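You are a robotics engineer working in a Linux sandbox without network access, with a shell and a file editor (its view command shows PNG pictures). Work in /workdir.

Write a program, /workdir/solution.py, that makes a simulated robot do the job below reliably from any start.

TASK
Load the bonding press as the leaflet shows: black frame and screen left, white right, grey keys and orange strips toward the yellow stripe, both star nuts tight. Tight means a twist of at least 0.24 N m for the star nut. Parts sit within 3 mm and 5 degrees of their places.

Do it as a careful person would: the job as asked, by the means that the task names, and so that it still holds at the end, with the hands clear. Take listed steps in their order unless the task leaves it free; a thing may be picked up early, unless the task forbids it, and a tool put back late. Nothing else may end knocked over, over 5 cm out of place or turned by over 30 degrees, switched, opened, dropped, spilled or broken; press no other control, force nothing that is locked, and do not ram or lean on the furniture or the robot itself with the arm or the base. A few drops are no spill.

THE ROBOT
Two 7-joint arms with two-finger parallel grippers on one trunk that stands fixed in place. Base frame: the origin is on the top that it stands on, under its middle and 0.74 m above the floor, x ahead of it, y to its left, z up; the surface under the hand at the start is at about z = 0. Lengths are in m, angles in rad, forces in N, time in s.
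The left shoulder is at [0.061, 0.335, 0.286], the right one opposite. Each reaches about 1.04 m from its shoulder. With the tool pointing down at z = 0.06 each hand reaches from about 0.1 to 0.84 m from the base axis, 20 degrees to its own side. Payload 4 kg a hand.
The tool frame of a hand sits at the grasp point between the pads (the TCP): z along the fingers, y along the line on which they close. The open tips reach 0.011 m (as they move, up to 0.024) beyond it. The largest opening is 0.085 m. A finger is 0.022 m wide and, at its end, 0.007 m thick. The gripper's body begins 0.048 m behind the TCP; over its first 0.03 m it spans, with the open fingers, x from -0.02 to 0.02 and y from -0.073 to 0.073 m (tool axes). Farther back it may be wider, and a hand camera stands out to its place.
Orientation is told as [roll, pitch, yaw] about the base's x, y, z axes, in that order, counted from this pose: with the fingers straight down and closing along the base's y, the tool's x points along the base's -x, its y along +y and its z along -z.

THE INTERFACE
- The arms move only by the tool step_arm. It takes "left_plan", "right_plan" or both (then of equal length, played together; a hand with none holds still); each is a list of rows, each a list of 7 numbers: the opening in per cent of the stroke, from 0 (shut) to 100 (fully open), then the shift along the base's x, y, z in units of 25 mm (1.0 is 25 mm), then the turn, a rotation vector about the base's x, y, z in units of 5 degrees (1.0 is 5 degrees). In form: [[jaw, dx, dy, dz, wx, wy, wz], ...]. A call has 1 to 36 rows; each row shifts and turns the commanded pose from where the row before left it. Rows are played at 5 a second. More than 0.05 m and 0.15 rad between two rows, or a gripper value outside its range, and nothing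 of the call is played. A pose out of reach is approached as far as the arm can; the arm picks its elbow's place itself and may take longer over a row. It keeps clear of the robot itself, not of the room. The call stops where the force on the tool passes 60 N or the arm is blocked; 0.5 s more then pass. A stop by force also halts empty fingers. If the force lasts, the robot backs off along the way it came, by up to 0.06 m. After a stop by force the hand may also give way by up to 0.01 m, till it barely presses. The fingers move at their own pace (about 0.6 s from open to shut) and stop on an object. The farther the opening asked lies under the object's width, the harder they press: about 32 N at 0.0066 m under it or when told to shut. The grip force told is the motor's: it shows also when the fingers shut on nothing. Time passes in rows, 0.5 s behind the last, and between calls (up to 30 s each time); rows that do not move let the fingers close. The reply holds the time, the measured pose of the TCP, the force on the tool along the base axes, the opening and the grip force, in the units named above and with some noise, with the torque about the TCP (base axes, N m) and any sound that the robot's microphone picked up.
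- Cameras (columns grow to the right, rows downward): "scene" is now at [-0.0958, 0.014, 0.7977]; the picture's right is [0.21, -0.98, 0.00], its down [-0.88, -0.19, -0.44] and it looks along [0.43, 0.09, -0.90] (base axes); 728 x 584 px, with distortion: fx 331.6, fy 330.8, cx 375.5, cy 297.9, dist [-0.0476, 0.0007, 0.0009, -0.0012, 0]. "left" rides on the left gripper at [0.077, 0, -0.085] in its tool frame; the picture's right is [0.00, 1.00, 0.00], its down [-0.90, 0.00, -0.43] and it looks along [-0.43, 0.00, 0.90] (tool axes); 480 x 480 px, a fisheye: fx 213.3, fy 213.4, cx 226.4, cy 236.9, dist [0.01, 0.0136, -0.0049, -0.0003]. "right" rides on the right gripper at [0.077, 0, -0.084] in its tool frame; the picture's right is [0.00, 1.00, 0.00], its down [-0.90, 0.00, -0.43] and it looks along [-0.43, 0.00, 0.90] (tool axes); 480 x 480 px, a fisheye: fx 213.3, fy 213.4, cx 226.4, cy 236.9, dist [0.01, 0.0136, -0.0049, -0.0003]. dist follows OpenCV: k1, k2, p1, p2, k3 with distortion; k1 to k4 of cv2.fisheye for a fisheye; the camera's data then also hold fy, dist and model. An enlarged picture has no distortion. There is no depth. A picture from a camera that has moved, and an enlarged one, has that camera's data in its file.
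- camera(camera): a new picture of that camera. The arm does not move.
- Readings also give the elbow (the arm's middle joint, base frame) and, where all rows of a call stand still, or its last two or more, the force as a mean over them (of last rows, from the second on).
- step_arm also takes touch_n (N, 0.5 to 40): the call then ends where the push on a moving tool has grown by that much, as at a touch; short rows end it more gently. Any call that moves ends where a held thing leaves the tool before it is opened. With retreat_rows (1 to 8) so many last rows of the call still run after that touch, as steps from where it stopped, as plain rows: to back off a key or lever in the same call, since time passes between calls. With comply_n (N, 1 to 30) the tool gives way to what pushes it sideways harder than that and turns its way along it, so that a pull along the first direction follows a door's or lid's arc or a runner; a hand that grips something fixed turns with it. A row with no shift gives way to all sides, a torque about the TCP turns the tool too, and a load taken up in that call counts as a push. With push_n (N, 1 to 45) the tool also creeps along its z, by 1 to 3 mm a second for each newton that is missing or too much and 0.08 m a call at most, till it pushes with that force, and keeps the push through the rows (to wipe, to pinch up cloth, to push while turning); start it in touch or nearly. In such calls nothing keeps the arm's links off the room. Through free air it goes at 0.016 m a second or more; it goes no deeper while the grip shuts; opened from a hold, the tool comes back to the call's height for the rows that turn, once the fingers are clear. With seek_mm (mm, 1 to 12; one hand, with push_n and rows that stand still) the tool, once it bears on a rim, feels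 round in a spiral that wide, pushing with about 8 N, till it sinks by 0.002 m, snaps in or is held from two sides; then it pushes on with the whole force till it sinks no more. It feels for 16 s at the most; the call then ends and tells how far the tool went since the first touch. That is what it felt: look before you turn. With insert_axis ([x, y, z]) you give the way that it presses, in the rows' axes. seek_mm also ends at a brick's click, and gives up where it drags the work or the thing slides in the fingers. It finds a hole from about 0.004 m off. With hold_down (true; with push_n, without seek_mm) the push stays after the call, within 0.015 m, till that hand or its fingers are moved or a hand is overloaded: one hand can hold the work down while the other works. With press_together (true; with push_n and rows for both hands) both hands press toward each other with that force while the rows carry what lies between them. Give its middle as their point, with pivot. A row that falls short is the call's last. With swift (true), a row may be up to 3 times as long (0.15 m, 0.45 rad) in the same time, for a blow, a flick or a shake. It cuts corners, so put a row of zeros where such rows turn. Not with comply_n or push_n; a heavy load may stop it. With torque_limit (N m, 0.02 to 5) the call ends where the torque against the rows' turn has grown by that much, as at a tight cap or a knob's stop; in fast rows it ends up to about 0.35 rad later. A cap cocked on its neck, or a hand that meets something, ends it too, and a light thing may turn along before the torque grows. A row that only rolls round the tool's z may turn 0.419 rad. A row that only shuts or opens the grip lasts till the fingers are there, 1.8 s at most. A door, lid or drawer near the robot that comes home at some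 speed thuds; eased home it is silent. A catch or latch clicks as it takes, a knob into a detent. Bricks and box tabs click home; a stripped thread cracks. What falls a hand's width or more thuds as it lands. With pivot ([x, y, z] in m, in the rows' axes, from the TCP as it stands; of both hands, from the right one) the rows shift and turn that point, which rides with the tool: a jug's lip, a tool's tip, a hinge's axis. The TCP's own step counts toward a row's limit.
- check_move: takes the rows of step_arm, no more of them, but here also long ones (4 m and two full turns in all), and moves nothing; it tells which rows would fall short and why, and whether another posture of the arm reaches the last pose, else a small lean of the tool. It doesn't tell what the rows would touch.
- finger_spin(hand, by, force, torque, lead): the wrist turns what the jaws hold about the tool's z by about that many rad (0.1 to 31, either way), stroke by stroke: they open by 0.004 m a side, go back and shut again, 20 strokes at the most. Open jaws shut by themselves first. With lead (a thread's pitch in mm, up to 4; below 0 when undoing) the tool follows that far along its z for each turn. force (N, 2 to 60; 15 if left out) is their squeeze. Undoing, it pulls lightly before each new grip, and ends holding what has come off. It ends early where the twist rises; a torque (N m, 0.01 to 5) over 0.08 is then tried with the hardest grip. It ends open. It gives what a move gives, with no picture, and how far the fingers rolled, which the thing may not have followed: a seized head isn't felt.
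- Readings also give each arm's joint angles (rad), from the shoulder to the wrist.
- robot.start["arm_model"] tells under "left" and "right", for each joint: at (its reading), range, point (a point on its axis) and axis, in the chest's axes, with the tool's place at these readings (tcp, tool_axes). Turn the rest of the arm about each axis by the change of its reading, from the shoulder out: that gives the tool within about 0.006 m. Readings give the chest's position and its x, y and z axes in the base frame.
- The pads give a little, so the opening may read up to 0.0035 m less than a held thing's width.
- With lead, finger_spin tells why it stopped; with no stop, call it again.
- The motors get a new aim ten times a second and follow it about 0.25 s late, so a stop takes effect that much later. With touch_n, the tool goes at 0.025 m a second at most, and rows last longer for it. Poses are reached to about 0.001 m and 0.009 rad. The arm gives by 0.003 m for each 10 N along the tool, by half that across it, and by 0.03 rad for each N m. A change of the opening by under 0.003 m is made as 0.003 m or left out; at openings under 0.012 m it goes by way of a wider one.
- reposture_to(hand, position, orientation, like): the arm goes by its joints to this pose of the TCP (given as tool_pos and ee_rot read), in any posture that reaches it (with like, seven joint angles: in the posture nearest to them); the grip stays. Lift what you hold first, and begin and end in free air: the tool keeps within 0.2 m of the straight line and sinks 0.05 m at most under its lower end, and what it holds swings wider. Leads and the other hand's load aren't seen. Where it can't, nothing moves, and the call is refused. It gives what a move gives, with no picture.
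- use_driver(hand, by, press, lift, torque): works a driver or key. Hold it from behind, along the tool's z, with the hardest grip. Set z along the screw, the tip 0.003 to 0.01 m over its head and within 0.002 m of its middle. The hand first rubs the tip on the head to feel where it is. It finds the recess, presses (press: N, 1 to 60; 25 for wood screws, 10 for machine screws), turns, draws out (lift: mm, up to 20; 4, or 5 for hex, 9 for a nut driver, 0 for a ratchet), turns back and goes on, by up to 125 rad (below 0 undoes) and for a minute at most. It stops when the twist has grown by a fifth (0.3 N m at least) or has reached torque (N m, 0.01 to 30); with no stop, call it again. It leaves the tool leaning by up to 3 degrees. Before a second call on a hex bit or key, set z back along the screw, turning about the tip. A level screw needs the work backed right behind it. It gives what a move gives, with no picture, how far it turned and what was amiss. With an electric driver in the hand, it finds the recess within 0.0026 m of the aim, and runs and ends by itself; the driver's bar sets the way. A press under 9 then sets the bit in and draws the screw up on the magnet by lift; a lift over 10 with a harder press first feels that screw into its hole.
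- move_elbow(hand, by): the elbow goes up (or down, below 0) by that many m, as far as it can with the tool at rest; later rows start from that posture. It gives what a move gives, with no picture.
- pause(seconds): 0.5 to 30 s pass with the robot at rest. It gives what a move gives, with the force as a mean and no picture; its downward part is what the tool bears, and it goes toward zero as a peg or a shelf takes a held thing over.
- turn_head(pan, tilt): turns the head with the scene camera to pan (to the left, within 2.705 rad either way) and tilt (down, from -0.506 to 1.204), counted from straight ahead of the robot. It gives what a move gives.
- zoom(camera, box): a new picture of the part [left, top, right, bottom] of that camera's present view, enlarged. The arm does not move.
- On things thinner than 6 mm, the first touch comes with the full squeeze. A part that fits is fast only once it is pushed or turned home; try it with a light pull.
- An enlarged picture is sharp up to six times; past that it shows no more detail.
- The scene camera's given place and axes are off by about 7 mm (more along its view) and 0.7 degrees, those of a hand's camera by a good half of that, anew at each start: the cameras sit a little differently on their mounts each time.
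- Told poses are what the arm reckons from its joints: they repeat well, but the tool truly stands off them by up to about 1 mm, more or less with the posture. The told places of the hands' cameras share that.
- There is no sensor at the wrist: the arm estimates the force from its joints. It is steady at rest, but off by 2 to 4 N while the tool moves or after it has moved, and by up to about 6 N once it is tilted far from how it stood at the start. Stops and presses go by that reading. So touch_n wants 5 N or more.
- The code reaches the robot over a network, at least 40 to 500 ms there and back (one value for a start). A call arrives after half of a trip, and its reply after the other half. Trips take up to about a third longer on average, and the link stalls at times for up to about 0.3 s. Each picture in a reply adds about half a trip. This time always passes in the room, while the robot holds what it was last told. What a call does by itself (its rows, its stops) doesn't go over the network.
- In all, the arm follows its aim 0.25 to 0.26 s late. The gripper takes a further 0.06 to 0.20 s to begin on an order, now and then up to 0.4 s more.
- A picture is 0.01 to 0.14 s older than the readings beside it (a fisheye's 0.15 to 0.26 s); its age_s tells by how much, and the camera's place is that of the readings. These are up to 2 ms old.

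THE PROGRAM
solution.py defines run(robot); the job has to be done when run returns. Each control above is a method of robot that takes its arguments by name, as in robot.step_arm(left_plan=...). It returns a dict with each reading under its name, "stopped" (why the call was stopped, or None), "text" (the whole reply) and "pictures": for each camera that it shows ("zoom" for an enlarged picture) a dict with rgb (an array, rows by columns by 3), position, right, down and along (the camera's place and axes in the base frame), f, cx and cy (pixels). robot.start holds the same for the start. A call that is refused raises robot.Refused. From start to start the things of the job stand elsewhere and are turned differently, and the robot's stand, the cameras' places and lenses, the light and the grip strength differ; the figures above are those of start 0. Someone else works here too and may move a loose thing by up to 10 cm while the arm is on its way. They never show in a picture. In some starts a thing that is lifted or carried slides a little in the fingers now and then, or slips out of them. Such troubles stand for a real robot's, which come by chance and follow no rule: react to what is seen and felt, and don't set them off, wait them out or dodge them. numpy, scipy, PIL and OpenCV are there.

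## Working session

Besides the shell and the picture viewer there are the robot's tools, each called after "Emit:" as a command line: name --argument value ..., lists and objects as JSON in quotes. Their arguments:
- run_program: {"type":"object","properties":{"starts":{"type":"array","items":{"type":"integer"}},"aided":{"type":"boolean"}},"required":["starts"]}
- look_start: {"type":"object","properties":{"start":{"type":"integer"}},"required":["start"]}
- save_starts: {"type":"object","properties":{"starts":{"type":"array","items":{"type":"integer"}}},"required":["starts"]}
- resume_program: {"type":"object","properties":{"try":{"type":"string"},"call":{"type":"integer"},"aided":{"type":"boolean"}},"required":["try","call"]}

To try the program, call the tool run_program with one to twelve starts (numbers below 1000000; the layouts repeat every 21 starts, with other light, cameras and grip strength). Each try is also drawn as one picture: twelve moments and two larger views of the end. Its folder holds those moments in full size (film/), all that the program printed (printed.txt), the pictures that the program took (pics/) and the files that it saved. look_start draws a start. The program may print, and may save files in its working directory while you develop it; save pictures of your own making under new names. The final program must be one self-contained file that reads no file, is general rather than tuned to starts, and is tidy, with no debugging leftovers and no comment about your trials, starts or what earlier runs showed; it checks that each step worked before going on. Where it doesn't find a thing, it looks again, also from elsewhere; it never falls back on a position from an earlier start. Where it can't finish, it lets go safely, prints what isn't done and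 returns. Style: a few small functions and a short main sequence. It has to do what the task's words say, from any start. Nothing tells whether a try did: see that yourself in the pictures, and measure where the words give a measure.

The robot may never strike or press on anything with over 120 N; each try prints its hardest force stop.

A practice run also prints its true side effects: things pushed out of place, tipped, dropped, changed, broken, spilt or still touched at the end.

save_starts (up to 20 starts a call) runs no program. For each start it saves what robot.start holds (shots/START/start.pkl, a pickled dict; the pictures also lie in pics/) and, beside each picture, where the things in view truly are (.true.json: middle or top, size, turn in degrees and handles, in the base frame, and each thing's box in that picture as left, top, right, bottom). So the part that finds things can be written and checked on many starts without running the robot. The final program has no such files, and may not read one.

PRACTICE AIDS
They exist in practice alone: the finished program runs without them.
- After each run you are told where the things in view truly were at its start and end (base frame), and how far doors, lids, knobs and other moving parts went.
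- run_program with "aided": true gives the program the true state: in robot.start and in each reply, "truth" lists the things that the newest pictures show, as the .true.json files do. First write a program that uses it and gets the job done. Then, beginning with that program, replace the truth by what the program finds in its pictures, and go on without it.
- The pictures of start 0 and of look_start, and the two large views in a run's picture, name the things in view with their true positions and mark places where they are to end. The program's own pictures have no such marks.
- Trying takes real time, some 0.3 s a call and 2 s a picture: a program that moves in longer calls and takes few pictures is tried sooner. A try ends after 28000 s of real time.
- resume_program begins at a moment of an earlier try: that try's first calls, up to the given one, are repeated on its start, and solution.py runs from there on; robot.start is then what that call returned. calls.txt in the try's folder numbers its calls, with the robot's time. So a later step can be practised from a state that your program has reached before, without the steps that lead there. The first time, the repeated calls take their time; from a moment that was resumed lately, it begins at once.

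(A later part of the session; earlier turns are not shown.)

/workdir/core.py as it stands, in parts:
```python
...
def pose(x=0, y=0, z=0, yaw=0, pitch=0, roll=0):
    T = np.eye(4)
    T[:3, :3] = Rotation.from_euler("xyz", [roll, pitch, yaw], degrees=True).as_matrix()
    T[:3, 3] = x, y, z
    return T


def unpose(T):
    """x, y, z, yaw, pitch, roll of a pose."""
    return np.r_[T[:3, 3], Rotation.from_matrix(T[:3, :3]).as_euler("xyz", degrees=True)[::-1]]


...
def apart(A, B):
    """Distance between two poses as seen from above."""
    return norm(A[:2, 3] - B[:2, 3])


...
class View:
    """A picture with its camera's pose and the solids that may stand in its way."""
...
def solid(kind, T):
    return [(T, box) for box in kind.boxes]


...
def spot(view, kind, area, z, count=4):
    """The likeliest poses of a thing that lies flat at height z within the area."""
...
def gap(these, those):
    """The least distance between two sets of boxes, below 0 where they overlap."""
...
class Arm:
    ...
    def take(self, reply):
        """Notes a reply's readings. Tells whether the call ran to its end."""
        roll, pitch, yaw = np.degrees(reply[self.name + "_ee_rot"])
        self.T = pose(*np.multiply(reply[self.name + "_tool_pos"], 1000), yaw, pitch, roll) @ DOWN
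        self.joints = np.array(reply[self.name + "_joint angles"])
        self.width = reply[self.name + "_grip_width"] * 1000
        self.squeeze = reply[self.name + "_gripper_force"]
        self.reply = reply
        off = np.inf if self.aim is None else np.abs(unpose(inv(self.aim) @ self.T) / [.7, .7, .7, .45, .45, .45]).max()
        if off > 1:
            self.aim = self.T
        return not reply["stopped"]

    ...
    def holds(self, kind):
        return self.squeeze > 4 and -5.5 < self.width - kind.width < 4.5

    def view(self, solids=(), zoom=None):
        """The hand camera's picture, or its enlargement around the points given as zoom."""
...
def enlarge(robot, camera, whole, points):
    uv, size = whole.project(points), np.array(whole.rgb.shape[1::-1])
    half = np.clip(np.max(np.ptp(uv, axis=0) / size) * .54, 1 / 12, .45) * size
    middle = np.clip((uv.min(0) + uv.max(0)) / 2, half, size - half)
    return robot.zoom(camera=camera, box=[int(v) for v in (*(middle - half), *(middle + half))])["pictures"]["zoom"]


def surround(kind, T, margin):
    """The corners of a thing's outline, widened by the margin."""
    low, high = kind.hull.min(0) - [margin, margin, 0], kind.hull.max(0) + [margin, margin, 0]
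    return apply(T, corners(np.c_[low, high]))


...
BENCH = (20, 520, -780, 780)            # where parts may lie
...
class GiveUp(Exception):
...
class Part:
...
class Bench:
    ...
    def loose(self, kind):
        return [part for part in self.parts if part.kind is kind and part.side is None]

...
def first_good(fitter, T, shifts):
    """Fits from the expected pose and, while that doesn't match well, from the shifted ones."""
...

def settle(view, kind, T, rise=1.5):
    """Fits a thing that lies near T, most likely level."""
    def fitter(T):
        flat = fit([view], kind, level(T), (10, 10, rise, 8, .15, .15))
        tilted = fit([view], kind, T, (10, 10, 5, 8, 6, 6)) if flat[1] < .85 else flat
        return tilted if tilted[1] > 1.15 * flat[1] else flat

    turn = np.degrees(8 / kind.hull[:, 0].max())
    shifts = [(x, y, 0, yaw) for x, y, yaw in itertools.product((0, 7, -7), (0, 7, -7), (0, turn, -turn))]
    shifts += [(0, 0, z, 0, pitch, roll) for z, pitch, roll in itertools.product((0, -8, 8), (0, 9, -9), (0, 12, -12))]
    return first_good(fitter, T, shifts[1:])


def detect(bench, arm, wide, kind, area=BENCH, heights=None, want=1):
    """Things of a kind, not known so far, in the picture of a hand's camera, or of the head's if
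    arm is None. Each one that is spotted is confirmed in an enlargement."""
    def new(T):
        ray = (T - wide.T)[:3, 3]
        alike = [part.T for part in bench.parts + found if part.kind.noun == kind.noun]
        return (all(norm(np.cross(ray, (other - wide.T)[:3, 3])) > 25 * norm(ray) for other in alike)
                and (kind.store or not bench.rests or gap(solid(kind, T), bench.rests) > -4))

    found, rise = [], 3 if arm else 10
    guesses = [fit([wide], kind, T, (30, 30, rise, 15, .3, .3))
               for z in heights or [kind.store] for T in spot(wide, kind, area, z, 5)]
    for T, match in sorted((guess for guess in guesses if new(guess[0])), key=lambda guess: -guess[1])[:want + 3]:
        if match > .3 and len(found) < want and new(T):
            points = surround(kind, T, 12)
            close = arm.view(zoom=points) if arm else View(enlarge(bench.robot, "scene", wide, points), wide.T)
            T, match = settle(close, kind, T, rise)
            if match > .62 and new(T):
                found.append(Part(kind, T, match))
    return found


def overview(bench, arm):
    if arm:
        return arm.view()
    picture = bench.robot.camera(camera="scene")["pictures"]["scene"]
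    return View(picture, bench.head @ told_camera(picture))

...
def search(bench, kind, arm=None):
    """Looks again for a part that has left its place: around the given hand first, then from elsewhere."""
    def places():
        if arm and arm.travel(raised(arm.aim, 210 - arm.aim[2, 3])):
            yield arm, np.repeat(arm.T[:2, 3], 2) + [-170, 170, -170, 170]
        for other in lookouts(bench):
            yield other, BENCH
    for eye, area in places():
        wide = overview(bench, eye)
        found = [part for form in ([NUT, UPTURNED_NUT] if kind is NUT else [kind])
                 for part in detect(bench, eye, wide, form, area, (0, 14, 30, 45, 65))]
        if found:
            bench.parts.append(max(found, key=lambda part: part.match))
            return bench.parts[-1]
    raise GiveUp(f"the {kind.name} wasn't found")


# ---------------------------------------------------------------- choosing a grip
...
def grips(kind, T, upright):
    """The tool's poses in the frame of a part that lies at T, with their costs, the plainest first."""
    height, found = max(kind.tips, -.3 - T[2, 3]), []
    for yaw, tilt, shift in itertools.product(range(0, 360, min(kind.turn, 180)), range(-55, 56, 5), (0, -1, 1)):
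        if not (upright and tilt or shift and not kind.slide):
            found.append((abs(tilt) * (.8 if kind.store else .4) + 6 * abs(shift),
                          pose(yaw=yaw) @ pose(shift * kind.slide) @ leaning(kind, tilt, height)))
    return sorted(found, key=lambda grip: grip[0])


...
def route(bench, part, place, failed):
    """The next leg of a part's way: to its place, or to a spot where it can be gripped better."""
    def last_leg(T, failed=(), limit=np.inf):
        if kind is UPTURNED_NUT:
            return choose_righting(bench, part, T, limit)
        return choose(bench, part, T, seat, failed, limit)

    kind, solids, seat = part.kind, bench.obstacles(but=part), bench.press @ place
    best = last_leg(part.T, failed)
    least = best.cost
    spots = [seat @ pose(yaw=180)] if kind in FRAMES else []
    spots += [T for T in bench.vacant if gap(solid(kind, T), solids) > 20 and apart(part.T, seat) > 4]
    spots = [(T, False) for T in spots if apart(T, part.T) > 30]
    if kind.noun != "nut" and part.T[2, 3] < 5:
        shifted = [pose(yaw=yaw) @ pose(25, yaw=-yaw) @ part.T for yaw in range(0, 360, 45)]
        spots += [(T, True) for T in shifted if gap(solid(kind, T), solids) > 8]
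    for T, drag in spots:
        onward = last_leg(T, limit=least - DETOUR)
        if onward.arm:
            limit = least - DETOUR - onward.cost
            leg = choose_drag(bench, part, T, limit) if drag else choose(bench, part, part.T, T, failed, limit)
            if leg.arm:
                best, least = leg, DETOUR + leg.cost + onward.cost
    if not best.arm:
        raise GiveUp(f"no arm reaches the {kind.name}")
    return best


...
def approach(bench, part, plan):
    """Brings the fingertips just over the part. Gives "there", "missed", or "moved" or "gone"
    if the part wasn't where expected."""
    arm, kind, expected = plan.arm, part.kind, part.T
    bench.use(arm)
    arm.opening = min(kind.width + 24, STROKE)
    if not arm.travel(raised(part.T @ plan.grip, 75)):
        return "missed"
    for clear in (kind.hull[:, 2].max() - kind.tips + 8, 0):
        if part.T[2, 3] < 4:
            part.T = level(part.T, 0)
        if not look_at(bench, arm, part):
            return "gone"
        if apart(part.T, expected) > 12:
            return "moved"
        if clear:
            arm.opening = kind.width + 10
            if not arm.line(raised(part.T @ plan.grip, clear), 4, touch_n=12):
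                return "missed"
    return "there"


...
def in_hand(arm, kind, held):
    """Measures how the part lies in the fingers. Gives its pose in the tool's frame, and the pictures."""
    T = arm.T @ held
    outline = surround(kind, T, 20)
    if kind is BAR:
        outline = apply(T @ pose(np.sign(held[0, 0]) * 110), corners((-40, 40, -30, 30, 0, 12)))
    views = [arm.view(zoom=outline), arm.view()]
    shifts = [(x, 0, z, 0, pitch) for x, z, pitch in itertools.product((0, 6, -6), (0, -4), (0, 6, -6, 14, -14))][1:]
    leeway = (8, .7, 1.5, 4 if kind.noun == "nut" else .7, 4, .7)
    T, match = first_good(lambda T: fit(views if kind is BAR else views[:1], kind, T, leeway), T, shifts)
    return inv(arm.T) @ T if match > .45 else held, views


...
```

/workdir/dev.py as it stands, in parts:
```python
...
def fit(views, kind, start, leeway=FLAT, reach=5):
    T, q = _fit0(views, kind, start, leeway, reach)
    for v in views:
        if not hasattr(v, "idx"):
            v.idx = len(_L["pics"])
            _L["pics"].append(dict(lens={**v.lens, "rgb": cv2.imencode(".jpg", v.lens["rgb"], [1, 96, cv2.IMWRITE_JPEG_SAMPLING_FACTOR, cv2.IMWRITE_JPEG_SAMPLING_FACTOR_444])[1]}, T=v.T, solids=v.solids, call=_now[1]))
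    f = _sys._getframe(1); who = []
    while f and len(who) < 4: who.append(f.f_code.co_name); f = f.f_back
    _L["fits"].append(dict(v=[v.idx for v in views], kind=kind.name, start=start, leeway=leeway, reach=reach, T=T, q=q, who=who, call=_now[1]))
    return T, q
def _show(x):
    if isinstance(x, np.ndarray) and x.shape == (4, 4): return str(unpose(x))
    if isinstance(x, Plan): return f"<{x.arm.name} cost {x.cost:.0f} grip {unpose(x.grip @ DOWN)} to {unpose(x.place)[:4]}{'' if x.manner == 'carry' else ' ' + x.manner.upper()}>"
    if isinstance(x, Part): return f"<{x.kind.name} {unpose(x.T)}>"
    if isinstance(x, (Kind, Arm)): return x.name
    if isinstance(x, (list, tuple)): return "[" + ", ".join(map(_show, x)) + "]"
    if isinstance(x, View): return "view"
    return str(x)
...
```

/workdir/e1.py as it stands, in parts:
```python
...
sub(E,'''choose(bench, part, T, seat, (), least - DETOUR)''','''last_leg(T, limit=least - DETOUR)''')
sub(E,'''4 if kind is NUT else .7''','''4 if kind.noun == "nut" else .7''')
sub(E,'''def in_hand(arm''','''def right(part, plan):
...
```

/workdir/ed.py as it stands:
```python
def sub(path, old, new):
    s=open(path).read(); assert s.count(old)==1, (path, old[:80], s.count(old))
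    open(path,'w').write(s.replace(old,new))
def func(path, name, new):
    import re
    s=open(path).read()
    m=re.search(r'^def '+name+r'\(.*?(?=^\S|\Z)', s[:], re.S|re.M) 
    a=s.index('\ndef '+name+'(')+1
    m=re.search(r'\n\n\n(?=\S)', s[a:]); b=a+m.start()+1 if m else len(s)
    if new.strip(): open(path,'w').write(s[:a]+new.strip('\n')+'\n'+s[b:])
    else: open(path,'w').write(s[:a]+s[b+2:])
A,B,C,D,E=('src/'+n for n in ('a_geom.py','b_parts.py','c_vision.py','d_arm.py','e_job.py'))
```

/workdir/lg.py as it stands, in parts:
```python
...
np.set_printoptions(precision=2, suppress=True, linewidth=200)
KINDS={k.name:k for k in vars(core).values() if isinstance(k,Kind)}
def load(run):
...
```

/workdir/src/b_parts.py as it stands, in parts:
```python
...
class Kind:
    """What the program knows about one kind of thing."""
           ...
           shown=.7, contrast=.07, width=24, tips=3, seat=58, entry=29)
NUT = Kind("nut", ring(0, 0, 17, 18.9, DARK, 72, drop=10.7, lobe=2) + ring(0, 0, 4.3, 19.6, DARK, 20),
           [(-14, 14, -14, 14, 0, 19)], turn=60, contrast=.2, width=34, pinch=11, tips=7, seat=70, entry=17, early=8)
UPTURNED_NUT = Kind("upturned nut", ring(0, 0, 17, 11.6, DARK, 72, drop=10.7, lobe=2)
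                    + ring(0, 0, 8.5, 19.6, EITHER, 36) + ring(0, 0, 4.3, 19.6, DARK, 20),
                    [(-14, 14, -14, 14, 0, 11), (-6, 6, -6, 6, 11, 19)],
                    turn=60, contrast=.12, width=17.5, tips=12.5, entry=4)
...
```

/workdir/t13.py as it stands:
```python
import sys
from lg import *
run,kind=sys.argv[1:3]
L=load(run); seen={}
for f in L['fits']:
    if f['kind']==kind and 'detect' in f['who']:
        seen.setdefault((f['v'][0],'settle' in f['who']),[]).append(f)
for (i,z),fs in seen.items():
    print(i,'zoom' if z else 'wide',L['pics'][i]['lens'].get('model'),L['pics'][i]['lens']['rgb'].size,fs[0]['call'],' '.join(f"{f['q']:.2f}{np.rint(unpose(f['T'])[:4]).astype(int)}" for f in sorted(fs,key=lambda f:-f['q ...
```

```bash
cd /workdir && python3 t13.py 022_start14 "black screen" | cut -c1-170 | sed -n 3,14p;  python3 t13.py 022_start0 "black screen" | cut -c1-170 | sed -n 3,12p; grep -E "detect.*black screen" runs/022_start{0,14,1}/printed.txt | cut -c1-190 | head -30
```

```text
75 wide fisheye 103430 303 0.76[357 244  15  29] 0.70[356 243  30  29] 0.55[359 243   0  28] 0.52[354 243  46  29]
76 zoom None 93838 305 0.47[ 267  194   12 -151] 0.46[ 266  194   19 -151] 0.46[ 267  194   13 -151] 0.45[ 267  193   15 -151]
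77 zoom None 92589 307 0.46[ 269  196    3 -151] 0.45[ 267  194   17 -151] 0.44[ 268  194    7 -151] 0.44[ 268  193   11 -150]
78 zoom None 95536 309 0.49[ 266  194   29 -153] 0.49[ 267  194   20 -152] 0.47[ 266  194   28 -152] 0.46[ 266  194   21 -152]
79 zoom None 89381 311 0.31[251 246  52 175] 0.31[251 247  52 178] 0.30[250 246  55 175] 0.30[250 246  55 175]
80 wide fisheye 101977 314 0.50[362 246  44   9] 0.47[264  18  45   1] 0.42[373 259  -1 178] 0.40[362 237  31   1]
81 zoom None 96967 316 0.48[269  21  52  -2] 0.47[269  21  52  -2] 0.46[268  24  52   0] 0.46[269  22  53  -3]
82 zoom None 79319 318 0.28[354 336   8  86] 0.27[354 333  10  84] 0.27[354 335   5  85] 0.26[355 334  22  83]
83 zoom None 84790 320 0.36[264 260  57 176] 0.36[264 260  57 176] 0.36[264 260  57 176] 0.36[264 260  57 176]
84 zoom None 86506 322 0.15[ 255  226   22 -171] 0.15[ 255  226   22 -171] 0.15[ 255  226   22 -171] 0.15[ 255  226   22 -171]
85 wide fisheye 102357 326 0.48[261  -2  14   0] 0.48[237  14   2  -1] 0.46[262 -11  45   0] 0.45[244   7  15   1]
86 zoom None 100687 328 0.43[262   6  17   1] 0.37[262   4  18   0] 0.32[268   2  22   3] 0.32[256   6  17   1]
78 wide fisheye 86923 320 0.70[360 353  16  39] 0.48[ 279  288   13 -141] 0.41[ 273  285    0 -140] 0.40[ 292  294   45 -142]
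79 zoom None 72150 322 0.44[ 279  289   23 -141] 0.43[ 279  289   23 -142] 0.42[ 277  293   16 -146] 0.41[ 282  288   19 -140]
80 zoom None 71674 324 0.42[ 277  290   14 -144] 0.39[ 282  287   17 -139] 0.39[ 272  292    9 -146] 0.38[ 278  289   11 -142]
81 zoom None 75440 326 0.37[ 290  288   36 -137] 0.35[ 287  289   28 -139] 0.34[ 289  289   40 -139] 0.34[ 287  289   27 -139]
82 zoom None 74164 328 0.42[ 281  290   28 -142] 0.42[ 281  290   29 -142] 0.40[ 278  290   24 -143] 0.40[ 283  288   21 -139]
83 wide fisheye 85241 331 0.59[361 352  16  39] 0.44[ 279  280    1 -139] 0.40[370 352  30  30] 0.36[368 330   0 -51]
84 zoom None 73738 333 0.36[ 283  282    8 -136] 0.34[ 280  285   14 -141] 0.34[ 280  285   15 -141] 0.34[ 279  285   16 -141]
85 zoom None 60343 335 0.26[305 411   3 129] 0.25[305 411   3 129] 0.25[303 409 -10 126] 0.24[304 410  -1 129]
86 zoom None 80308 337 0.35[472 442  53 176] 0.34[472 442  51 175] 0.33[472 444  41 173] 0.33[471 442  55 177]
87 wide fisheye 79311 341 0.52[290  81  63 180] 0.51[239 108   3   1] 0.44[ 264   99   14 -180] 0.42[245 108  15   0]
runs/022_start0/printed.txt: [42] detect left black screen -> [<black screen [389.04 444.92  14.69 175.33   0.    -0.  ]>] q=0.96/6 #12
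runs/022_start0/printed.txt: [432] detect left black screen -> [<black screen [ 280.96  272.98    3.66 -136.61   -2.84    8.58]>] q=0.75/35 #128
runs/022_start0/printed.txt: [558] detect left black screen -> [<black screen [ 280.37  276.18    5.56 -137.82   -1.71    6.42]>] q=0.76/133 #181
runs/022_start0/printed.txt: [682] detect left black screen -> [<black screen [ 280.49  273.77    4.05 -137.34   -2.14    7.  ]>] q=0.78/35 #233
runs/022_start0/printed.txt: [804] detect left black screen -> [<black screen [ 280.43  286.28   15.63 -141.22    0.      0.  ]>] q=0.80/27 #284
runs/022_start0/printed.txt: [930] detect left black screen -> [<black screen [ 280.08  285.97   15.43 -141.06   -0.      0.  ]>] q=0.81/133 #337
runs/022_start0/printed.txt: [1050] detect left black screen -> [<black screen [ 279.93  285.96   15.68 -141.06    0.      0.01]>] q=0.77/133 #387
runs/022_start0/printed.txt: [1173] detect left black screen -> [<black screen [ 280.02  286.33   15.39 -140.93   -0.      0.01]>] q=0.76/133 #437
runs/022_start0/printed.txt: [1297] detect left black screen -> [<black screen [ 280.22  286.2    15.11 -140.93   -0.      0.01]>] q=0.80/133 #488
runs/022_start0/printed.txt: [1425] detect left black screen -> [<black screen [ 280.32  286.59   15.76 -141.06    0.      0.  ]>] q=0.75/133 #541
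runs/022_start0/printed.txt: [1556] detect left black screen -> [<black screen [ 280.06  286.72   15.66 -141.01   -0.      0.  ]>] q=0.80/133 #595
runs/022_start0/printed.txt: [1689] detect left black screen -> [<black screen [ 281.29  274.87    4.59 -136.78   -1.72    7.99]>] q=0.77/179 #650
runs/022_start0/printed.txt: [1817] detect left black screen -> [<black screen [ 280.4   275.13    4.19 -137.4    -1.89    6.71]>] q=0.77/35 #703
runs/022_start14/printed.txt: [43] detect left black screen -> [<black screen [370.59 347.09  15.07 175.47   0.    -0.  ]>] q=0.96/6 #12
runs/022_start14/printed.txt: [423] detect left black screen -> [<black screen [ 268.86  202.55   23.17 -152.99    4.51   -3.64]>] q=0.76/349 #128
runs/022_start14/printed.txt: [555] detect left black screen -> [<black screen [ 269.65  204.62   26.19 -153.12    4.26   -4.22]>] q=0.74/457 #184
runs/022_start1/printed.txt: [44] detect left black screen -> [<black screen [ 327.12  488.75   14.07 -174.61    0.01   -0.  ]>] q=0.89/6 #13
runs/022_start1/printed.txt: [407] detect right black screen -> [<black screen [290.31 259.09  30.91  56.95  10.32 -22.29]>] q=0.77/27 #114
```

```bash
cd /workdir && awk '/^== bar/,/^== nut 1/' runs/022_start1/printed.txt | grep -v "jaws\|touch" | cut -c1-210 | sed 's/  */ /g' | head -60;  awk '/^== bar/,/^== nut 1/' runs/022_start10/printed.txt | grep -v "jaws\|touch" | cut -c1-210 | sed 's/  */ /g' | head -20
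```

```text
== bar 0 at call [1122.8, 696]
 [696] route <bar [363.48 167.04 0.52 87.85 0.09 0. ]> -> <left cost 0 grip [ 0. 0. 35.5 0. -0. 0. ] to [122.95 -0.34 0.52 87.81] DRAG>
 [702] look_at <bar [362.67 167.34 -0.1 87.83 -0. -0. ]> -> view q=0.82/2 #180 truth [363 168 6] -92.0 t0
 [705] look_at <bar [362.64 166.87 -0.43 87.73 -0.01 -0. ]> -> view q=0.84/2 #181 truth [363 168 6] -92.0 t0
 [705] approach -> there
 [711] drag -> True
 [711] route <bar [381.89 148.43 0. 87.89 0. 0. ]> -> <right cost 0 grip [ 0. 0. 27.03 180. -0. 0. ] to [ 0. -0. 58. 90.]>
 [717] look_at <bar [382.42 148.76 0.29 87.83 -0.01 -0. ]> -> view q=0.73/108 #182 truth [382 149 6] -92.0 t0
 [720] look_at <bar [382.42 148.76 0. 87.83 0. 0. ]> -> None q=0.01/108 #183 truth [456 148 6] -91.0 t0
 [720] approach -> gone
 LIES bar truth [456 148 6] -91.0 t0 []
 [728] detect right bar -> [<bar [449.05 143.26 28.63 89.3 0. 0. ]>] q=0.74/133 #185
 [728] search bar -> <bar [449.05 143.26 28.63 89.3 0. 0. ]>
 [728] route <bar [449.05 143.26 28.63 89.3 0. 0. ]> -> <right cost 10 grip [ 0. 0. 27.03 180. -0. 0. ] to [ 0. -0. 58. 90.]>
 [732] look_at <bar [452.86 140.81 17.83 90.11 -10.97 12.2 ]> -> view q=0.55/108 #186 truth [456 148 6] -91.0 t0
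 [735] look_at <bar [452.86 140.81 17.83 90.11 -10.97 12.2 ]> -> None q=0.45/108 #187 truth [456 148 6] -91.0 t0
 [735] approach -> gone
 LIES bar truth [456 148 6] -91.0 t0 []
 [749] detect right bar -> [<bar [457.35 147.94 0.32 89.44 -0.01 -0. ]>] q=0.80/359 #192
 [749] search bar -> <bar [457.35 147.94 0.32 89.44 -0.01 -0. ]>
 [749] route <bar [457.35 147.94 0.32 89.44 -0.01 -0. ]> -> <right cost 11 grip [ 0. 8.04 37.85 90. 20. 0. ] to [174.14 -1.8 0.32 89.4 ] DRAG>
 [754] look_at <bar [455.86 147.49 0.44 89.47 -0. -0. ]> -> view q=0.84/2 #193 truth [456 148 6] -91.0 t0
 [757] look_at <bar [455.47 147.14 0.68 89.29 0. -0. ]> -> view q=0.76/2 #194 truth [456 148 6] -91.0 t0
 [757] approach -> there
 [763] drag -> True
 [763] route <bar [432.53 147.04 0. 89.35 0. 0. ]> -> <right cost 9 grip [ 0. 0. 27.03 180. -0. 0. ] to [ 0. -0. 58. 90.]>
 [768] look_at <bar [432.53 147.04 0. 89.35 0. 0. ]> -> None q=0.22/108 #195 truth [454 148 6] -91.0 t0
 [768] approach -> gone
 LIES bar truth [454 148 6] -91.0 t0 []
 [788] detect left bar -> [<bar [446.31 174.83 37.74 91.17 -7.45 -9.26]>] q=0.66/133 #202
 [788] search bar -> <bar [446.31 174.83 37.74 91.17 -7.45 -9.26]>
 [788] route <bar [446.31 174.83 37.74 91.17 -7.45 -9.26]> -> <left cost 3 grip [ 0. 0. 27.03 0. -0. 0. ] to [ 0. -0. 58. 90.]>
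 [791] look_at <bar [446.31 174.83 37.74 91.17 -7.45 -9.26]> -> None q=0.22/108 #203 truth [454 148 6] -91.0 t0
 [791] approach -> gone
 LIES bar truth [454 148 6] -91.0 t0 []
 [799] detect left bar -> [<bar [453.27 147.89 0.79 89.35 0. 0. ]>] q=0.92/26 #205
 [799] search bar -> <bar [453.27 147.89 0.79 89.35 0. 0. ]>
 [799] route <bar [453.27 147.89 0.79 89.35 0. 0. ]> -> <right cost 10 grip [ 0. 8.04 37.85 90. 20. 0. ] to [170.06 -1.85 0.79 89.31] DRAG>
 [805] look_at <bar [453.99 147.28 0.2 89.11 0. 0. ]> -> view q=0.79/2 #206 truth [454 148 6] -91.0 t0
 [808] look_at <bar [453.46 147.57 0.58 89.35 -0. -0. ]> -> view q=0.78/2 #207 truth [454 148 6] -91.0 t0
 [808] approach -> there
 [814] drag -> True
 [814] route <bar [431.58 148.86 0. 88.89 0. 0. ]> -> <right cost 9 grip [ 0. 0. 27.03 180. -0. 0. ] to [ 0. -0. 58. 90.]>
 [820] look_at <bar [429.45 147.89 1.06 90.57 -0.36 -1.26]> -> view q=0.74/2 #208 truth [429 149 6] -90.0 t0
 [823] look_at <bar [428.96 147.92 0.02 90.52 -0.01 0. ]> -> view q=0.73/2 #209 truth [429 149 6] -90.0 t0
 [823] approach -> there
 [826] grasp -> True
 STOP [1378.6, 828] step_arm DROPPED the held thing left the tool, row 1 of 6 [315.35 149.77 78.72 89.44 -0.12 -0.17]
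 [828] set_in -> False
 LIES bar truth [367 149 6] -90.0 t0 []
 [871] detect None bar -> [<bar [348.75 147.63 32. 90.23 0.09 4.04]>] q=0.79/133 #226
 [871] search bar -> <bar [348.75 147.63 32. 90.23 0.09 4.04]>
 [871] route <bar [348.75 147.63 32. 90.23 0.09 4.04]> -> <right cost 0 grip [ 0. 0. 27.03 180. -0. 0. ] to [ 0. -0. 58. 90.]>
 [875] look_at <bar [348.75 147.63 32. 90.23 0.09 4.04]> -> None q=0.41/108 #227 truth [367 149 6] -90.0 t0
 [875] approach -> gone
 LIES bar truth [367 149 6] -90.0 t0 []
 [882] detect right bar -> [<bar [368.41 148.82 0.59 90.3 -0.01 -0. ]>] q=0.85/43 #229
 [882] search bar -> <bar [368.41 148.82 0.59 90.3 -0.01 -0. ]>
 [882] route <bar [368.41 148.82 0.59 90.3 -0.01 -0. ]> -> <right cost 0 grip [ 0. 0. 35.5 30. -0. 0. ] to [135.2 -0.89 0.59 90.26] DRAG>
 [887] look_at <bar [367.02 147.76 -0.33 90.48 0. -0. ]> -> view q=0.90/1 #230 truth [367 149 6] -90.0 t0
== bar 0 at call [980.4, 720]
 [720] route <bar [431.15 40.69 8.3 89.19 -0. -0. ]> -> <right cost 7 grip [ 0. 0. 27.03 180. -0. 0. ] to [ 0. 0. 58. 90.]>
 [725] look_at <bar [432.53 32.03 0.89 89.34 -0.08 0.19]> -> view q=0.74/38 #172 truth [434 32 6] -90.0 t0
 [728] look_at <bar [432.55 32.42 0.39 89.27 -0.02 0. ]> -> view q=0.78/2 #173 truth [434 32 6] -90.0 t0
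 [728] approach -> there
 [731] grasp -> True
 STOP [1001.9, 733] step_arm DROPPED the held thing left the tool, row 0 of 7 [347.72 40.83 57.99 88.23 -0.02 0.29]
 [733] set_in -> False
 LIES bar truth [427 31 6] -93.0 t0 []
 [743] detect right bar -> [<bar [417.07 26.79 29.53 86.94 -0. -0. ]>] q=0.77/133 #175
 [743] search bar -> <bar [417.07 26.79 29.53 86.94 -0. -0. ]>
 [743] route <bar [417.07 26.79 29.53 86.94 -0. -0. ]> -> <right cost 0 grip [ 0. 0. 27.03 180. -0. 0. ] to [ 0. 0. 58. 90.]>
 [747] look_at <bar [417.07 26.79 29.53 86.94 -0. -0. ]> -> None q=0.47/108 #176 truth [427 31 6] -93.0 t0
 [747] approach -> gone
 LIES bar truth [427 31 6] -93.0 t0 []
 [755] detect right bar -> [<bar [426.24 31.95 1.03 87. -0.01 -0. ]>] q=0.79/27 #178
 [755] search bar -> <bar [426.24 31.95 1.03 87. -0.01 -0. ]>
 [755] route <bar [426.24 31.95 1.03 87. -0.01 -0. ]> -> <right cost 7 grip [ 0. 0. 27.03 180. -0. 0. ] to [ 0. 0. 58. 90.]>
 [759] look_at <bar [426.2 31.23 0.57 86.95 0.01 0. ]> -> view q=0.79/2 #179 truth [427 31 6] -93.0 t0
 [762] look_at <bar [426.02 31.15 0.38 86.84 -0.01 0. ]> -> view q=0.72/108 #180 truth [427 31 6] -93.0 t0
```

```bash
cd /workdir && f(){ awk "/^== $2/,/^== $3/" runs/022_start$1/printed.txt | grep -v "${4:-jaws\|touch}" | cut -c1-200 | sed 's/  */ /g'; }; f 4 "nut 1" "nut -1" "SPIN\|in_hand\|sight" | sed -n 10,50p; echo; f 7 "pad -1" "block 1" "in_hand\|sight" | sed -n 8,40p
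```

```text
 [634] look_at <nut [272.66 336.79 0.53 33.86 -0. -0.01]> -> view q=0.97/1 #154 truth [273 337 10] -176.0 t0
 [634] approach -> there
 jaws 23: width 35.1 squeeze 43.6 z 33.2 F [-0.5, 0.8, 1.5] tq before 0.41
 [637] grasp -> True
 STOP [1123.8, 639] step_arm DROPPED the held thing left the tool, row 9 of 12 [392.33 40.44 40.14 -29.77 -0.01 0.2 ]
 [639] set_in -> False
 jaws 42: width 42.0 squeeze 0.1 z 72.3 F [-0.4, 0.7, 1.4] tq before 0.1
 LIES nut truth [368 94 10] 129.0 t0 []
 [650] detect left nut -> [<nut [367.12 93.74 1.22 -20.6 -0.01 -0. ]>] q=0.71/133 #156
 [658] search nut -> <nut [367.12 93.74 1.22 -20.6 -0.01 -0. ]>
 [658] route <nut [367.12 93.74 1.22 -20.6 -0.01 -0. ]> -> <left cost 1 grip [ 0. 0. 30.32 180. -0. 0. ] to [ 0. 122.4 70. -60. ]>
 [662] look_at <nut [366.51 94.71 0.5 -20.65 -0.03 -0.01]> -> view q=0.76/2 #161 truth [368 94 10] 129.0 t0
 [665] look_at <nut [366.81 94.85 0.23 -20.64 -0.05 0. ]> -> view q=0.84/2 #162 truth [368 94 10] 129.0 t0
 [665] approach -> there
 touch [1171.5, 667] 9 stopped in row 12 of 12 z 0.0358 [-1.1, 1.2, 2.3] lower
 [668] grasp -> False
 [668] route <nut [366.81 94.85 0.23 -20.64 -0.05 0. ]> -> <left cost 8 grip [ 0. 0. 30.32 -120. -0. 0. ] to [ 0. 122.4 70. -60. ]>
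 [669] approach -> missed
 [669] route <nut [366.81 94.85 0.23 -20.64 -0.05 0. ]> -> <right cost 10 grip [ 0. 0. 30.32 180. -0. 0. ] to [ 0. 122.4 70. 0. ]>
 [675] look_at <nut [367.04 94.79 0.1 -20.68 -0.04 -0. ]> -> view q=0.72/108 #163 truth [368 94 10] 129.0 t0
 [678] look_at <nut [366.75 95.16 -0.1 -20.65 -0.05 0. ]> -> view q=0.81/2 #164 truth [368 94 10] 129.0 t0
 [678] approach -> there
 touch [1201.8, 680] 9 stopped in row 13 of 13 z 0.036 [0.4, -0.1, 1.5] lower
 [681] grasp -> False
 [681] route <nut [366.75 95.16 -0.1 -20.65 -0.05 0. ]> -> <left cost 13 grip [ 0. 0. 30.32 60. -0. 0. ] to [ 0. 122.4 70. -60. ]>
 [688] look_at <nut [367.92 94.92 -0.27 -20.83 0.02 -0.02]> -> view q=0.93/1 #165 truth [368 95 10] 129.0 t0
 [691] look_at <nut [368.28 95.12 0.1 -20.79 0.02 -0.03]> -> view q=0.91/1 #166 truth [368 95 10] 129.0 t0
 [691] approach -> there
 jaws 23: width 35.1 squeeze 44.1 z 30.5 F [-0.5, -0.4, 1.7] tq before 0.13
 [694] grasp -> True
 [708] bear_down -> True short -0.1
 [708] set_in -> True
 jaws 0: width 33.9 squeeze 43.8 z 101.0 F [-1.3, -0.1, 0.8] tq before 0.01
 jaws 48: width 48.1 squeeze 0.0 z 100.8 F [-1.3, 1.0, -0.1] tq before 0.58
 jaws 0: width 35.1 squeeze 44.0 z 100.9 F [-0.6, 0.8, 1.2] tq before 0.02
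 jaws 48: width 48.1 squeeze 0.1 z 100.9 F [-1.2, 0.5, 0.0] tq before 0.62
 [724] resists -> True q=0.71/15 #173 truth [258 72 80] 47.0 t0 [31.3, 31.3, 31.4, 31.4, 17.5, 17.6, 17.5, 17.5, 17.5, 16.7, 16.7, 16.6, 16.7]
 jaws 42: width 42.0 squeeze 0.0 z 100.9 F [-1.2, 0.5, 0.0] tq before 0.14
 [729] look_at <nut [258.15 72.56 69.98 16.61 0.01 -0. ]> -> view q=0.63/108 #174 truth [258 72 80] 47.0 t0
 [731] inspect -> seated truth [258 72 80] 47.0 t0 lies [ 0.62 0.33 0.04 16.53 0.01 -0.02]
== nut -1 at call [1484.8, 731]

 STOP [787.4, 485] step_arm DROPPED the held thing left the tool, row 9 of 15 [ 324.98 -215.72 58.01 -0.12 0.25 -0.34]
 [485] set_in -> False
 jaws 65: width 65.3 squeeze 0.1 z 79.3 F [0.5, -0.9, -2.3] tq before -0.21
 LIES pad truth [ 354 -261 31] -89.0 t29 [('silicone pad', [0.354, -0.261, 0.031], 29)]
 [495] detect right pad -> [<pad [ 351.44 -265.2 -6.52 3.64 3.92 12.1 ]>] q=0.89/27 #118
 [495] search pad -> <pad [ 351.44 -265.2 -6.52 3.64 3.92 12.1 ]>
 [495] route <pad [ 351.44 -265.2 -6.52 3.64 3.92 12.1 ]> -> <right cost 48 grip [ 1.5 -0. 27.46 180. -10. 0. ] to [ 0. -52. 33. 0.]>
 [499] look_at <pad [ 353.27 -258.95 28.43 3.6 4.28 27.06]> -> view q=0.93/46 #119 truth [ 354 -261 31] -89.0 t29
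 [502] look_at <pad [ 353.38 -259.33 29.17 3.48 4.01 28.43]> -> view q=0.99/2 #120 truth [ 354 -261 31] -89.0 t29
 [502] approach -> there
 jaws 53: width 53.3 squeeze 0.1 z 53.1 F [-0.6, 0.1, -0.7] tq before 0.02
 jaws 67: width 67.2 squeeze 0.1 z 53.1 F [-0.5, 0.1, -0.6] tq before 0.03
 [506] grasp -> False
 [506] route <pad [ 353.38 -259.33 29.17 3.48 4.01 28.43]> -> <right cost 20 grip [ 0.75 0. 20.01 0. 5. 0. ] to [ 0. -52. 33. 0.]>
 [512] look_at <pad [ 353.44 -259.74 28.58 3.38 3.7 28.47]> -> view q=0.96/2 #121 truth [ 354 -261 31] -89.0 t29
 [515] look_at <pad [ 353.41 -260.03 28.94 3.36 3.94 28.88]> -> view q=1.00/2 #122 truth [ 354 -261 31] -89.0 t29
 [515] approach -> there
 jaws 53: width 57.1 squeeze 23.3 z 46.6 F [-1.9, -1.3, -1.7] tq before -0.14
 [519] grasp -> True
 REFUSED reposture_to it found no way there; nothing moved
 [536] bear_down -> True short -0.3
 [536] set_in -> True
 jaws 65: width 65.3 squeeze 0.0 z 53.4 F [-0.1, -1.5, -3.4] tq before -0.32
 [541] look_at <pad [ 257.77 -201. 33.05 0.19 -0.01 0. ]> -> view q=0.98/1 #127 truth [ 258 -201 35] -90.0 t0
 [543] inspect -> seated truth [ 258 -201 35] -90.0 t0 lies [-0.42 0.71 -0.2 0.05 -0.02 -0.03]
== block 1 at call [881.7, 543]
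```

```bash
cd /workdir && f(){ awk "/^== $2/,/^== $3/" runs/022_start$1/printed.txt | grep -v "${4:-jaws\|touch}" | cut -c1-200 | sed 's/  */ /g'; }; f 10 "white frame" "black screen" "jaws\|touch\|sight\|look_at\|approach\|grasp" | sed -n 1,40p; echo; f 3 "white screen" "pad 1" "in_hand\|sight\|search\|detect\|approach\|set_in\|STOP" | sed -n 8,45p
```

```text
== white frame -1 at call [430.4, 306]
 [306] route <white frame [253.37 369.68 13.1 177.54 -0.01 0. ]> -> <left cost 22 grip [ -1.46 0. 19.02 0. -10. 0. ] to [ 0. -52. 24. -0.]>
 STOP [460.2, 320] step_arm DROPPED the held thing left the tool, row 24 of 38 [351.83 225.65 39.98 1.29 0.22 -0.58]
 [320] set_in -> False
 LIES white frame truth [350 218 13] -96.0 t19 [('white phone frame', [0.35, 0.218, 0.013], 19)]
 [332] detect left white frame -> [<white frame [350.06 219.26 8.59 -6.25 -0.31 18.74]>] q=0.96/27 #83
 [332] search white frame -> <white frame [350.06 219.26 8.59 -6.25 -0.31 18.74]>
 [332] route <white frame [350.06 219.26 8.59 -6.25 -0.31 18.74]> -> <left cost 36 grip [ 18. -0. 17.4 180. -0. 0. ] to [ 0. -52. 24. -0.]>
 [344] set_in -> False
 [351] in_hand -> [[ -19.11 0.13 20. 0.86 0.01 -179.71], [view, view]] q=0.90/1 #86
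 [356] in_hand -> [[ -19.06 0.21 19.74 0.87 0.12 -179.79], [view, view]] q=0.91/1 #88
 [358] bear_down -> True short -1.8
 [358] set_in -> True
 [365] inspect -> astray truth [351 218 13] -96.0 t19 lies [ 93.99 221.09 -13.99 -6.16 0. 19.74]
 [365] route <white frame [349.66 218.75 10.24 -6.1 -0. 19.75]> -> <left cost 33 grip [ 18. -0. 17.4 180. -0. 0. ] to [ 0. -52. 24. -0.]>
 [378] set_in -> False
 [385] in_hand -> [[ -19.31 0.03 19.82 1.09 -0.06 -179.95], [view, view]] q=0.91/1 #94
 [390] in_hand -> [[ -19.26 -0.03 19.69 1.1 -0.04 -179.54], [view, view]] q=0.95/1 #96
 [392] bear_down -> True short -1.8
 [392] set_in -> True
 [399] inspect -> astray truth [351 218 13] -96.0 t19 lies [ 93.99 221.15 -14.23 -6.14 -0.04 19.11]
 [399] route <white frame [350.06 218.63 10. -6.11 -0.05 19.11]> -> <left cost 32 grip [ 18. -0. 17.4 180. -0. 0. ] to [ 0. -52. 24. -0.]>
 [418] in_hand -> [[ -19.24 -0.08 19.69 1.39 0.47 -179.65], [view, view]] q=0.85/1 #102
 [423] in_hand -> [[ -19.2 -0.07 19.69 1.39 0.54 -179.58], [view, view]] q=0.86/1 #104
 [425] bear_down -> True short 0.8
 [425] set_in -> True
 [432] inspect -> seated truth [259 -2 27] -90.0 t0 lies [-0.03 -0.18 -0.08 0.23 -0.03 -0.01]
== black screen 1 at call [595.5, 432]

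 LIES white screen truth [353 324 11] -85.0 t19 [('white front screen', [0.353, 0.324, 0.011], 19)]
 [369] route <white screen [353.13 324.67 9.14 4.64 0.15 18.77]> -> <left cost 5 grip [ 0. 0. 19.06 0. -0. 0. ] to [ 0.05 -51.92 29. -0.31]>
 [373] look_at <white screen [351.92 324.11 9.32 4.53 -0.14 18.69]> -> view q=1.00/2 #92 truth [353 324 11] -85.0 t19
 [376] look_at <white screen [351.85 324.04 9.48 4.57 -0.15 19.3 ]> -> view q=0.99/2 #93 truth [353 324 11] -85.0 t19
 jaws 51: width 49.6 squeeze 8.7 z 30.0 F [-0.8, -5.5, 10.6] tq before -0.03
 [380] grasp -> True
 jaws 63: width 63.2 squeeze 0.1 z 66.5 F [-1.4, -0.1, 0.0] tq before -0.21
 LIES white screen truth [352 327 11] -86.0 t21 [('white front screen', [0.352, 0.327, 0.011], 21)]
 [392] route <white screen [351.59 327.5 8.81 3.24 -0.58 20.58]> -> <left cost 31 grip [ 0. 0. 19.06 180. -0. 0. ] to [ 0.05 -51.92 29. -0.31]>
 [396] look_at <white screen [352.33 327.65 9.96 3.43 0.18 20.82]> -> view q=0.98/2 #96 truth [352 327 11] -86.0 t21
 [399] look_at <white screen [352.41 327.96 10.36 3.43 0.17 20.57]> -> view q=1.00/2 #97 truth [352 327 11] -86.0 t21
 jaws 51: width 50.8 squeeze 8.9 z 30.6 F [-0.9, -4.5, 12.4] tq before 0.06
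 [403] grasp -> True
 jaws 63: width 62.8 squeeze 0.0 z 58.7 F [-0.7, -0.7, 0.4] tq before -0.06
 LIES white screen truth [351 330 12] -87.0 t23 [('white front screen', [0.351, 0.33, 0.012], 23)]
 [415] route <white screen [351.01 330.83 9.67 3.56 1.02 22.15]> -> <left cost 31 grip [ 0. 0. 19.06 180. -0. 0. ] to [ 0.05 -51.92 29. -0.31]>
 [419] look_at <white screen [351.41 330.95 10.89 3.5 0.24 22.13]> -> view q=1.00/2 #100 truth [351 330 12] -87.0 t23
 [422] look_at <white screen [351.69 331.09 11.33 3.4 0.17 22.61]> -> view q=0.98/2 #101 truth [351 330 12] -87.0 t23
 jaws 51: width 51.2 squeeze 9.1 z 32.3 F [-0.3, -1.1, 16.6] tq before -0.04
 [426] grasp -> True
 jaws 63: width 63.2 squeeze 0.0 z 57.4 F [-1.4, 1.4, -0.3] tq before -0.23
 LIES white screen truth [351 330 12] -87.0 t22 [('white front screen', [0.351, 0.33, 0.012], 22)]
 [438] route <white screen [350.48 330.11 10.27 3.32 0.73 22.12]> -> <left cost 32 grip [ 0. 0. 19.06 180. -0. 0. ] to [ 0.05 -51.92 29. -0.31]>
 [442] look_at <white screen [351.06 330.5 10.78 3.24 0.23 22.75]> -> view q=1.00/2 #104 truth [351 330 12] -87.0 t22
 [445] look_at <white screen [351.59 330.68 11.11 3.26 0.21 22.52]> -> view q=0.97/2 #105 truth [351 330 12] -87.0 t22
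 jaws 51: width 50.4 squeeze 8.9 z 33.0 F [-0.5, 1.9, 15.9] tq before -0.15
 [449] grasp -> True
 jaws 63: width 63.2 squeeze 0.0 z 57.8 F [-1.6, -1.8, 0.5] tq before -0.22
 LIES white screen truth [350 328 12] -87.0 t21 [('white front screen', [0.35, 0.328, 0.012], 21)]
 [461] route <white screen [350.48 328.2 9.47 3.29 0.61 20.64]> -> <left cost 32 grip [ 0. 0. 19.06 180. -0. 0. ] to [ 0.05 -51.92 29. -0.31]>
 [465] look_at <white screen [351.13 328.21 10.4 3.29 0.2 21.07]> -> view q=0.98/2 #108 truth [350 328 12] -87.0 t21
 [468] look_at <white screen [351.21 328.46 10.5 3.29 0.16 21.26]> -> view q=0.99/2 #109 truth [350 328 12] -87.0 t21
 jaws 51: width 50.0 squeeze 7.0 z 33.1 F [-0.9, 1.4, 11.8] tq before 0.05
 [471] grasp -> True
 jaws 63: width 63.2 squeeze 0.1 z 59.6 F [-0.7, 1.0, 1.0] tq before -0.33
 LIES white screen truth [350 325 11] -87.0 t19 [('white front screen', [0.35, 0.325, 0.011], 19)]
 [483] route <white screen [349.89 325. 8.7 3.27 0.92 18.82]> -> <left cost 33 grip [18. 0. 19.06 0. -0. 0. ] to [ 0.05 -51.92 29. -0.31]>
 [487] look_at <white screen [349.56 324.92 9.3 3.07 -0.2 19.75]> -> view q=0.99/2 #112 truth [350 325 11] -87.0 t19
```

```bash
cd /workdir && grep -E "detect.*black screen|LIES" runs/020_start14/printed.txt | cut -c1-190 | head; grep -h "jaws 51" runs/021*/printed.txt | cut -c1-60 | head -20; python3 lg.py 022_start14 a 3 .9 1 75 76 128
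```

```text
 [43] detect left black screen -> [[370.5  347.39  15.21 175.5    0.01  -0.  ]] q=0.94/6 #12
 [351] detect right black screen -> [[367.19 255.46  10.    -4.63  -0.     0.  ]] q=0.68/79 #107
 [624] detect right black screen -> [[367.09 256.34   9.73  -7.67  -0.     0.  ]] q=0.68/133 #194
      jaws 51: width 55.1 squeeze 19.3 z 34.1 F [-0.5, -1.0,
      jaws 51: width 54.9 squeeze 19.3 z 34.5 F [-0.1, -1.2,
      jaws 51: width 54.8 squeeze 17.9 z 33.7 F [0.4, 2.2, 0
      jaws 51: width 55.2 squeeze 18.2 z 33.0 F [0.1, 1.4, 0
      jaws 51: width 55.3 squeeze 19.7 z 33.5 F [-0.7, -0.9,
      jaws 51: width 55.3 squeeze 19.6 z 34.0 F [-0.3, -1.2,
      jaws 51: width 48.8 squeeze 3.3 z 32.7 F [-0.2, 1.5, 1
      jaws 51: width 54.7 squeeze 19.5 z 31.3 F [0.3, 0.2, 5
      jaws 51: width 54.7 squeeze 19.2 z 30.8 F [1.9, -1.0, 
      jaws 51: width 54.7 squeeze 17.7 z 35.9 F [-0.1, -1.0,
      jaws 51: width 55.0 squeeze 18.7 z 36.2 F [-0.1, -0.1,
      jaws 51: width 55.0 squeeze 19.1 z 34.7 F [0.5, 0.6, -
      jaws 51: width 55.0 squeeze 16.8 z 32.9 F [-1.1, 0.2, 
      jaws 51: width 54.7 squeeze 16.6 z 35.3 F [-0.5, 1.1, 
      jaws 51: width 54.7 squeeze 16.9 z 34.1 F [-0.4, 1.0, 
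```

View /workdir/view/a.png

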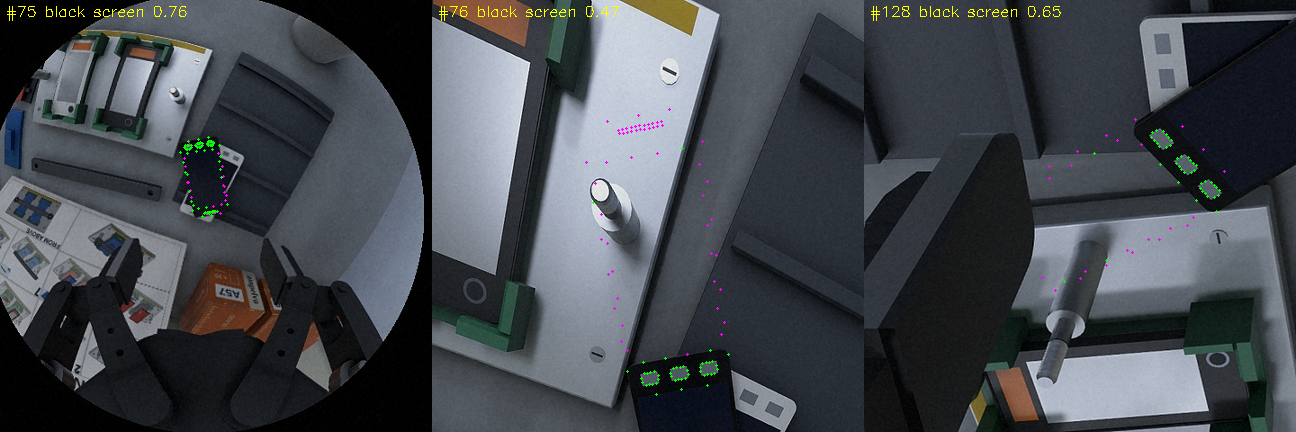

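```bash
cd /workdir && cp -r src src_022 && python3 - <<'E'
from ed import *
func(E,'detect','''
def detect(bench, arm, wide, kind, area=BENCH, heights=None, want=1):
    """Things of a kind, not known so far, in the picture of a hand's camera, or of the head's if
    arm is None. Each one that is spotted is confirmed in an enlargement."""
    def new(T):
        ray = (T - wide.T)[:3, 3]
        alike = [part.T for part in bench.parts + found if part.kind.name == kind.name]
        return (all(norm(np.cross(ray, (other - wide.T)[:3, 3])) > 25 * norm(ray) for other in alike)
                and (kind.store or not bench.rests or gap(solid(kind, T), bench.rests) > -4))

    def confirm(T):
        points, ray = surround(kind, T, 12), (T - wide.T)[:3, 3]
        close = arm.view(zoom=points) if arm else View(enlarge(bench.robot, "scene", wide, points), wide.T)
        close.solids = []
        starts = [T] + [pose(*ray * (z - T[2, 3]) / ray[2]) @ T for z in heights if abs(z - T[2, 3]) > 6]
        T, match = max((settle(close, kind, start, rise, start is T) for start in starts), key=lambda f: f[1])
        rivals = [fit([close], part.kind, part.T)[1] - .15 for part in bench.parts
                  if part.kind.noun == kind.noun and apart(part.T, T) < 30]
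        return [Part(kind, T, match)] if match > max([.62, *rivals]) and new(T) else []

    found, heights, rise = [], heights or [kind.store], 3 if arm else 10
    guesses = [fit([wide], kind, T, (30, 30, rise, 15, .3, .3)) for z in heights for T in spot(wide, kind, area, z, 5)]
    for T, match in sorted((guess for guess in guesses if new(guess[0])), key=lambda guess: -guess[1])[:want + 3]:
        if match > .3 and len(found) < want and new(T):
            found += confirm(T)
    return found
''')
sub(E,'''def settle(view, kind, T, rise=1.5):''','''def settle(view, kind, T, rise=1.5, thorough=True):''')
sub(E,"return first_good(fitter, T, shifts[1:])","return first_good(fitter, T, shifts[1:] if thorough else [])")
sub(B,'Kind("upturned nut",','Kind("nut",')
sub(E,'if kind.noun != "nut" and part.T[2, 3] < 5','if kind.name != "nut" and part.T[2, 3] < 5')
sub(E,'4 if kind.noun == "nut" else .7','4 if kind is NUT else .7')
sub(E,'''            return bench.parts[-1]
    raise GiveUp(f"the {kind.name} wasn't found")''','''            return bench.parts[-1]
    for part in bench.loose(kind):
        return part
    raise GiveUp(f"the {kind.name} wasn't found")''')
sub(E,"height, found = max(kind.tips, -.3 - T[2, 3]), []","height, found = max(kind.tips, -.3 - max(T[2, 3], 0)), []")
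sub(E,'''        if apart(part.T, expected) > 12:''','''        if np.abs(unpose(inv(expected) @ part.T)).max() > 10:''')
sub(D,'''        off = np.inf if self.aim is None else np.abs(unpose(inv(self.aim) @ self.T) / [.7, .7, .7, .45, .45, .45]).max()
        if off > 1:
''','''        off = np.inf if self.aim is None else np.abs(unpose(inv(self.aim) @ self.T) / [.7, .7, .7, .45, .45, .45]).max()
        bears = not reply["stopped"] and norm(reply[self.name + "_wrist_force"]) > 7
        if off > (12 if bears else 1):
''')
sub(D,'''"""Notes a reply's readings. Tells whether the call ran to its end."""''','''"""Notes a reply's readings. The aim follows the tool, unless that only gives under a push.
        Tells whether the call ran to its end."""''')
sub(D,"return self.squeeze > 4 and -5.5 < self.width - kind.width < 4.5","return self.squeeze > 4 and self.opening + 1 < self.width and -5.5 < self.width - kind.width < 4.5")
sub('dev.py','kind=kind.name, start=start','kind="upturned nut" if kind is UPTURNED_NUT else kind.name, start=start')
sub('dev.py','''f"<{x.kind.name} {unpose(x.T)}>"''','''f"<{'UP' * (x.kind is UPTURNED_NUT)}{x.kind.name} {unpose(x.T)}>"''')
sub('lg.py',"KINDS={k.name:k","KINDS={'upturned nut' if k is UPTURNED_NUT else k.name:k")
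E
grep -h "jaws 53\|jaws 50\|jaws 48: width 5\|jaws 16" runs/021*/printed.txt runs/022*/printed.txt | awk '{print $2,$4,$6}' | sort | awk '{k=$1; if(!(k in mn)||$2<mn[k])mn[k]=$2; if($2>mx[k])mx[k]=$2} END{for(k in mn)print k,mn[k],mx[k]}'; grep -h "jaws 53" runs/022*/printed.txt | awk '{print $4,$6}' | sort -n | head -5; grep -n "==" runs/022_start3/printed.txt | head -7; sed -n 364,382p runs/022_start3/calls.txt | cut -c1-120
```

```text
16: 23.9 24.2
50: 57.9 58.4
53: 53.3 57.3
48: 55.9 56.2
53.3 0.1
56.7 10.9
56.7 11.8
56.7 12.3
56.8 20.8
14:== mould 1 at call [116.8, 77]
44:== mould -1 at call [185.7, 131]
61:== black frame 1 at call [233.5, 165]
91:== white frame -1 at call [304.1, 220]
120:== black screen 1 at call [386.7, 276]
153:== white screen -1 at call [492.3, 345]
364 521.2 s camera
365 522.5 s step_arm
366 523.5 s pause
367 523.6 s camera
368 525.9 s pause
369 526.0 s zoom
370 532.4 s step_arm
371 533.3 s step_arm
372 534.4 s pause
373 534.6 s zoom
374 538.4 s step_arm
375 539.5 s pause
376 539.6 s zoom
377 540.5 s step_arm
378 542.6 s step_arm
379 543.6 s step_arm
380 545.4 s step_arm
381 547.0 s step_arm
382 548.4 s step_arm
```

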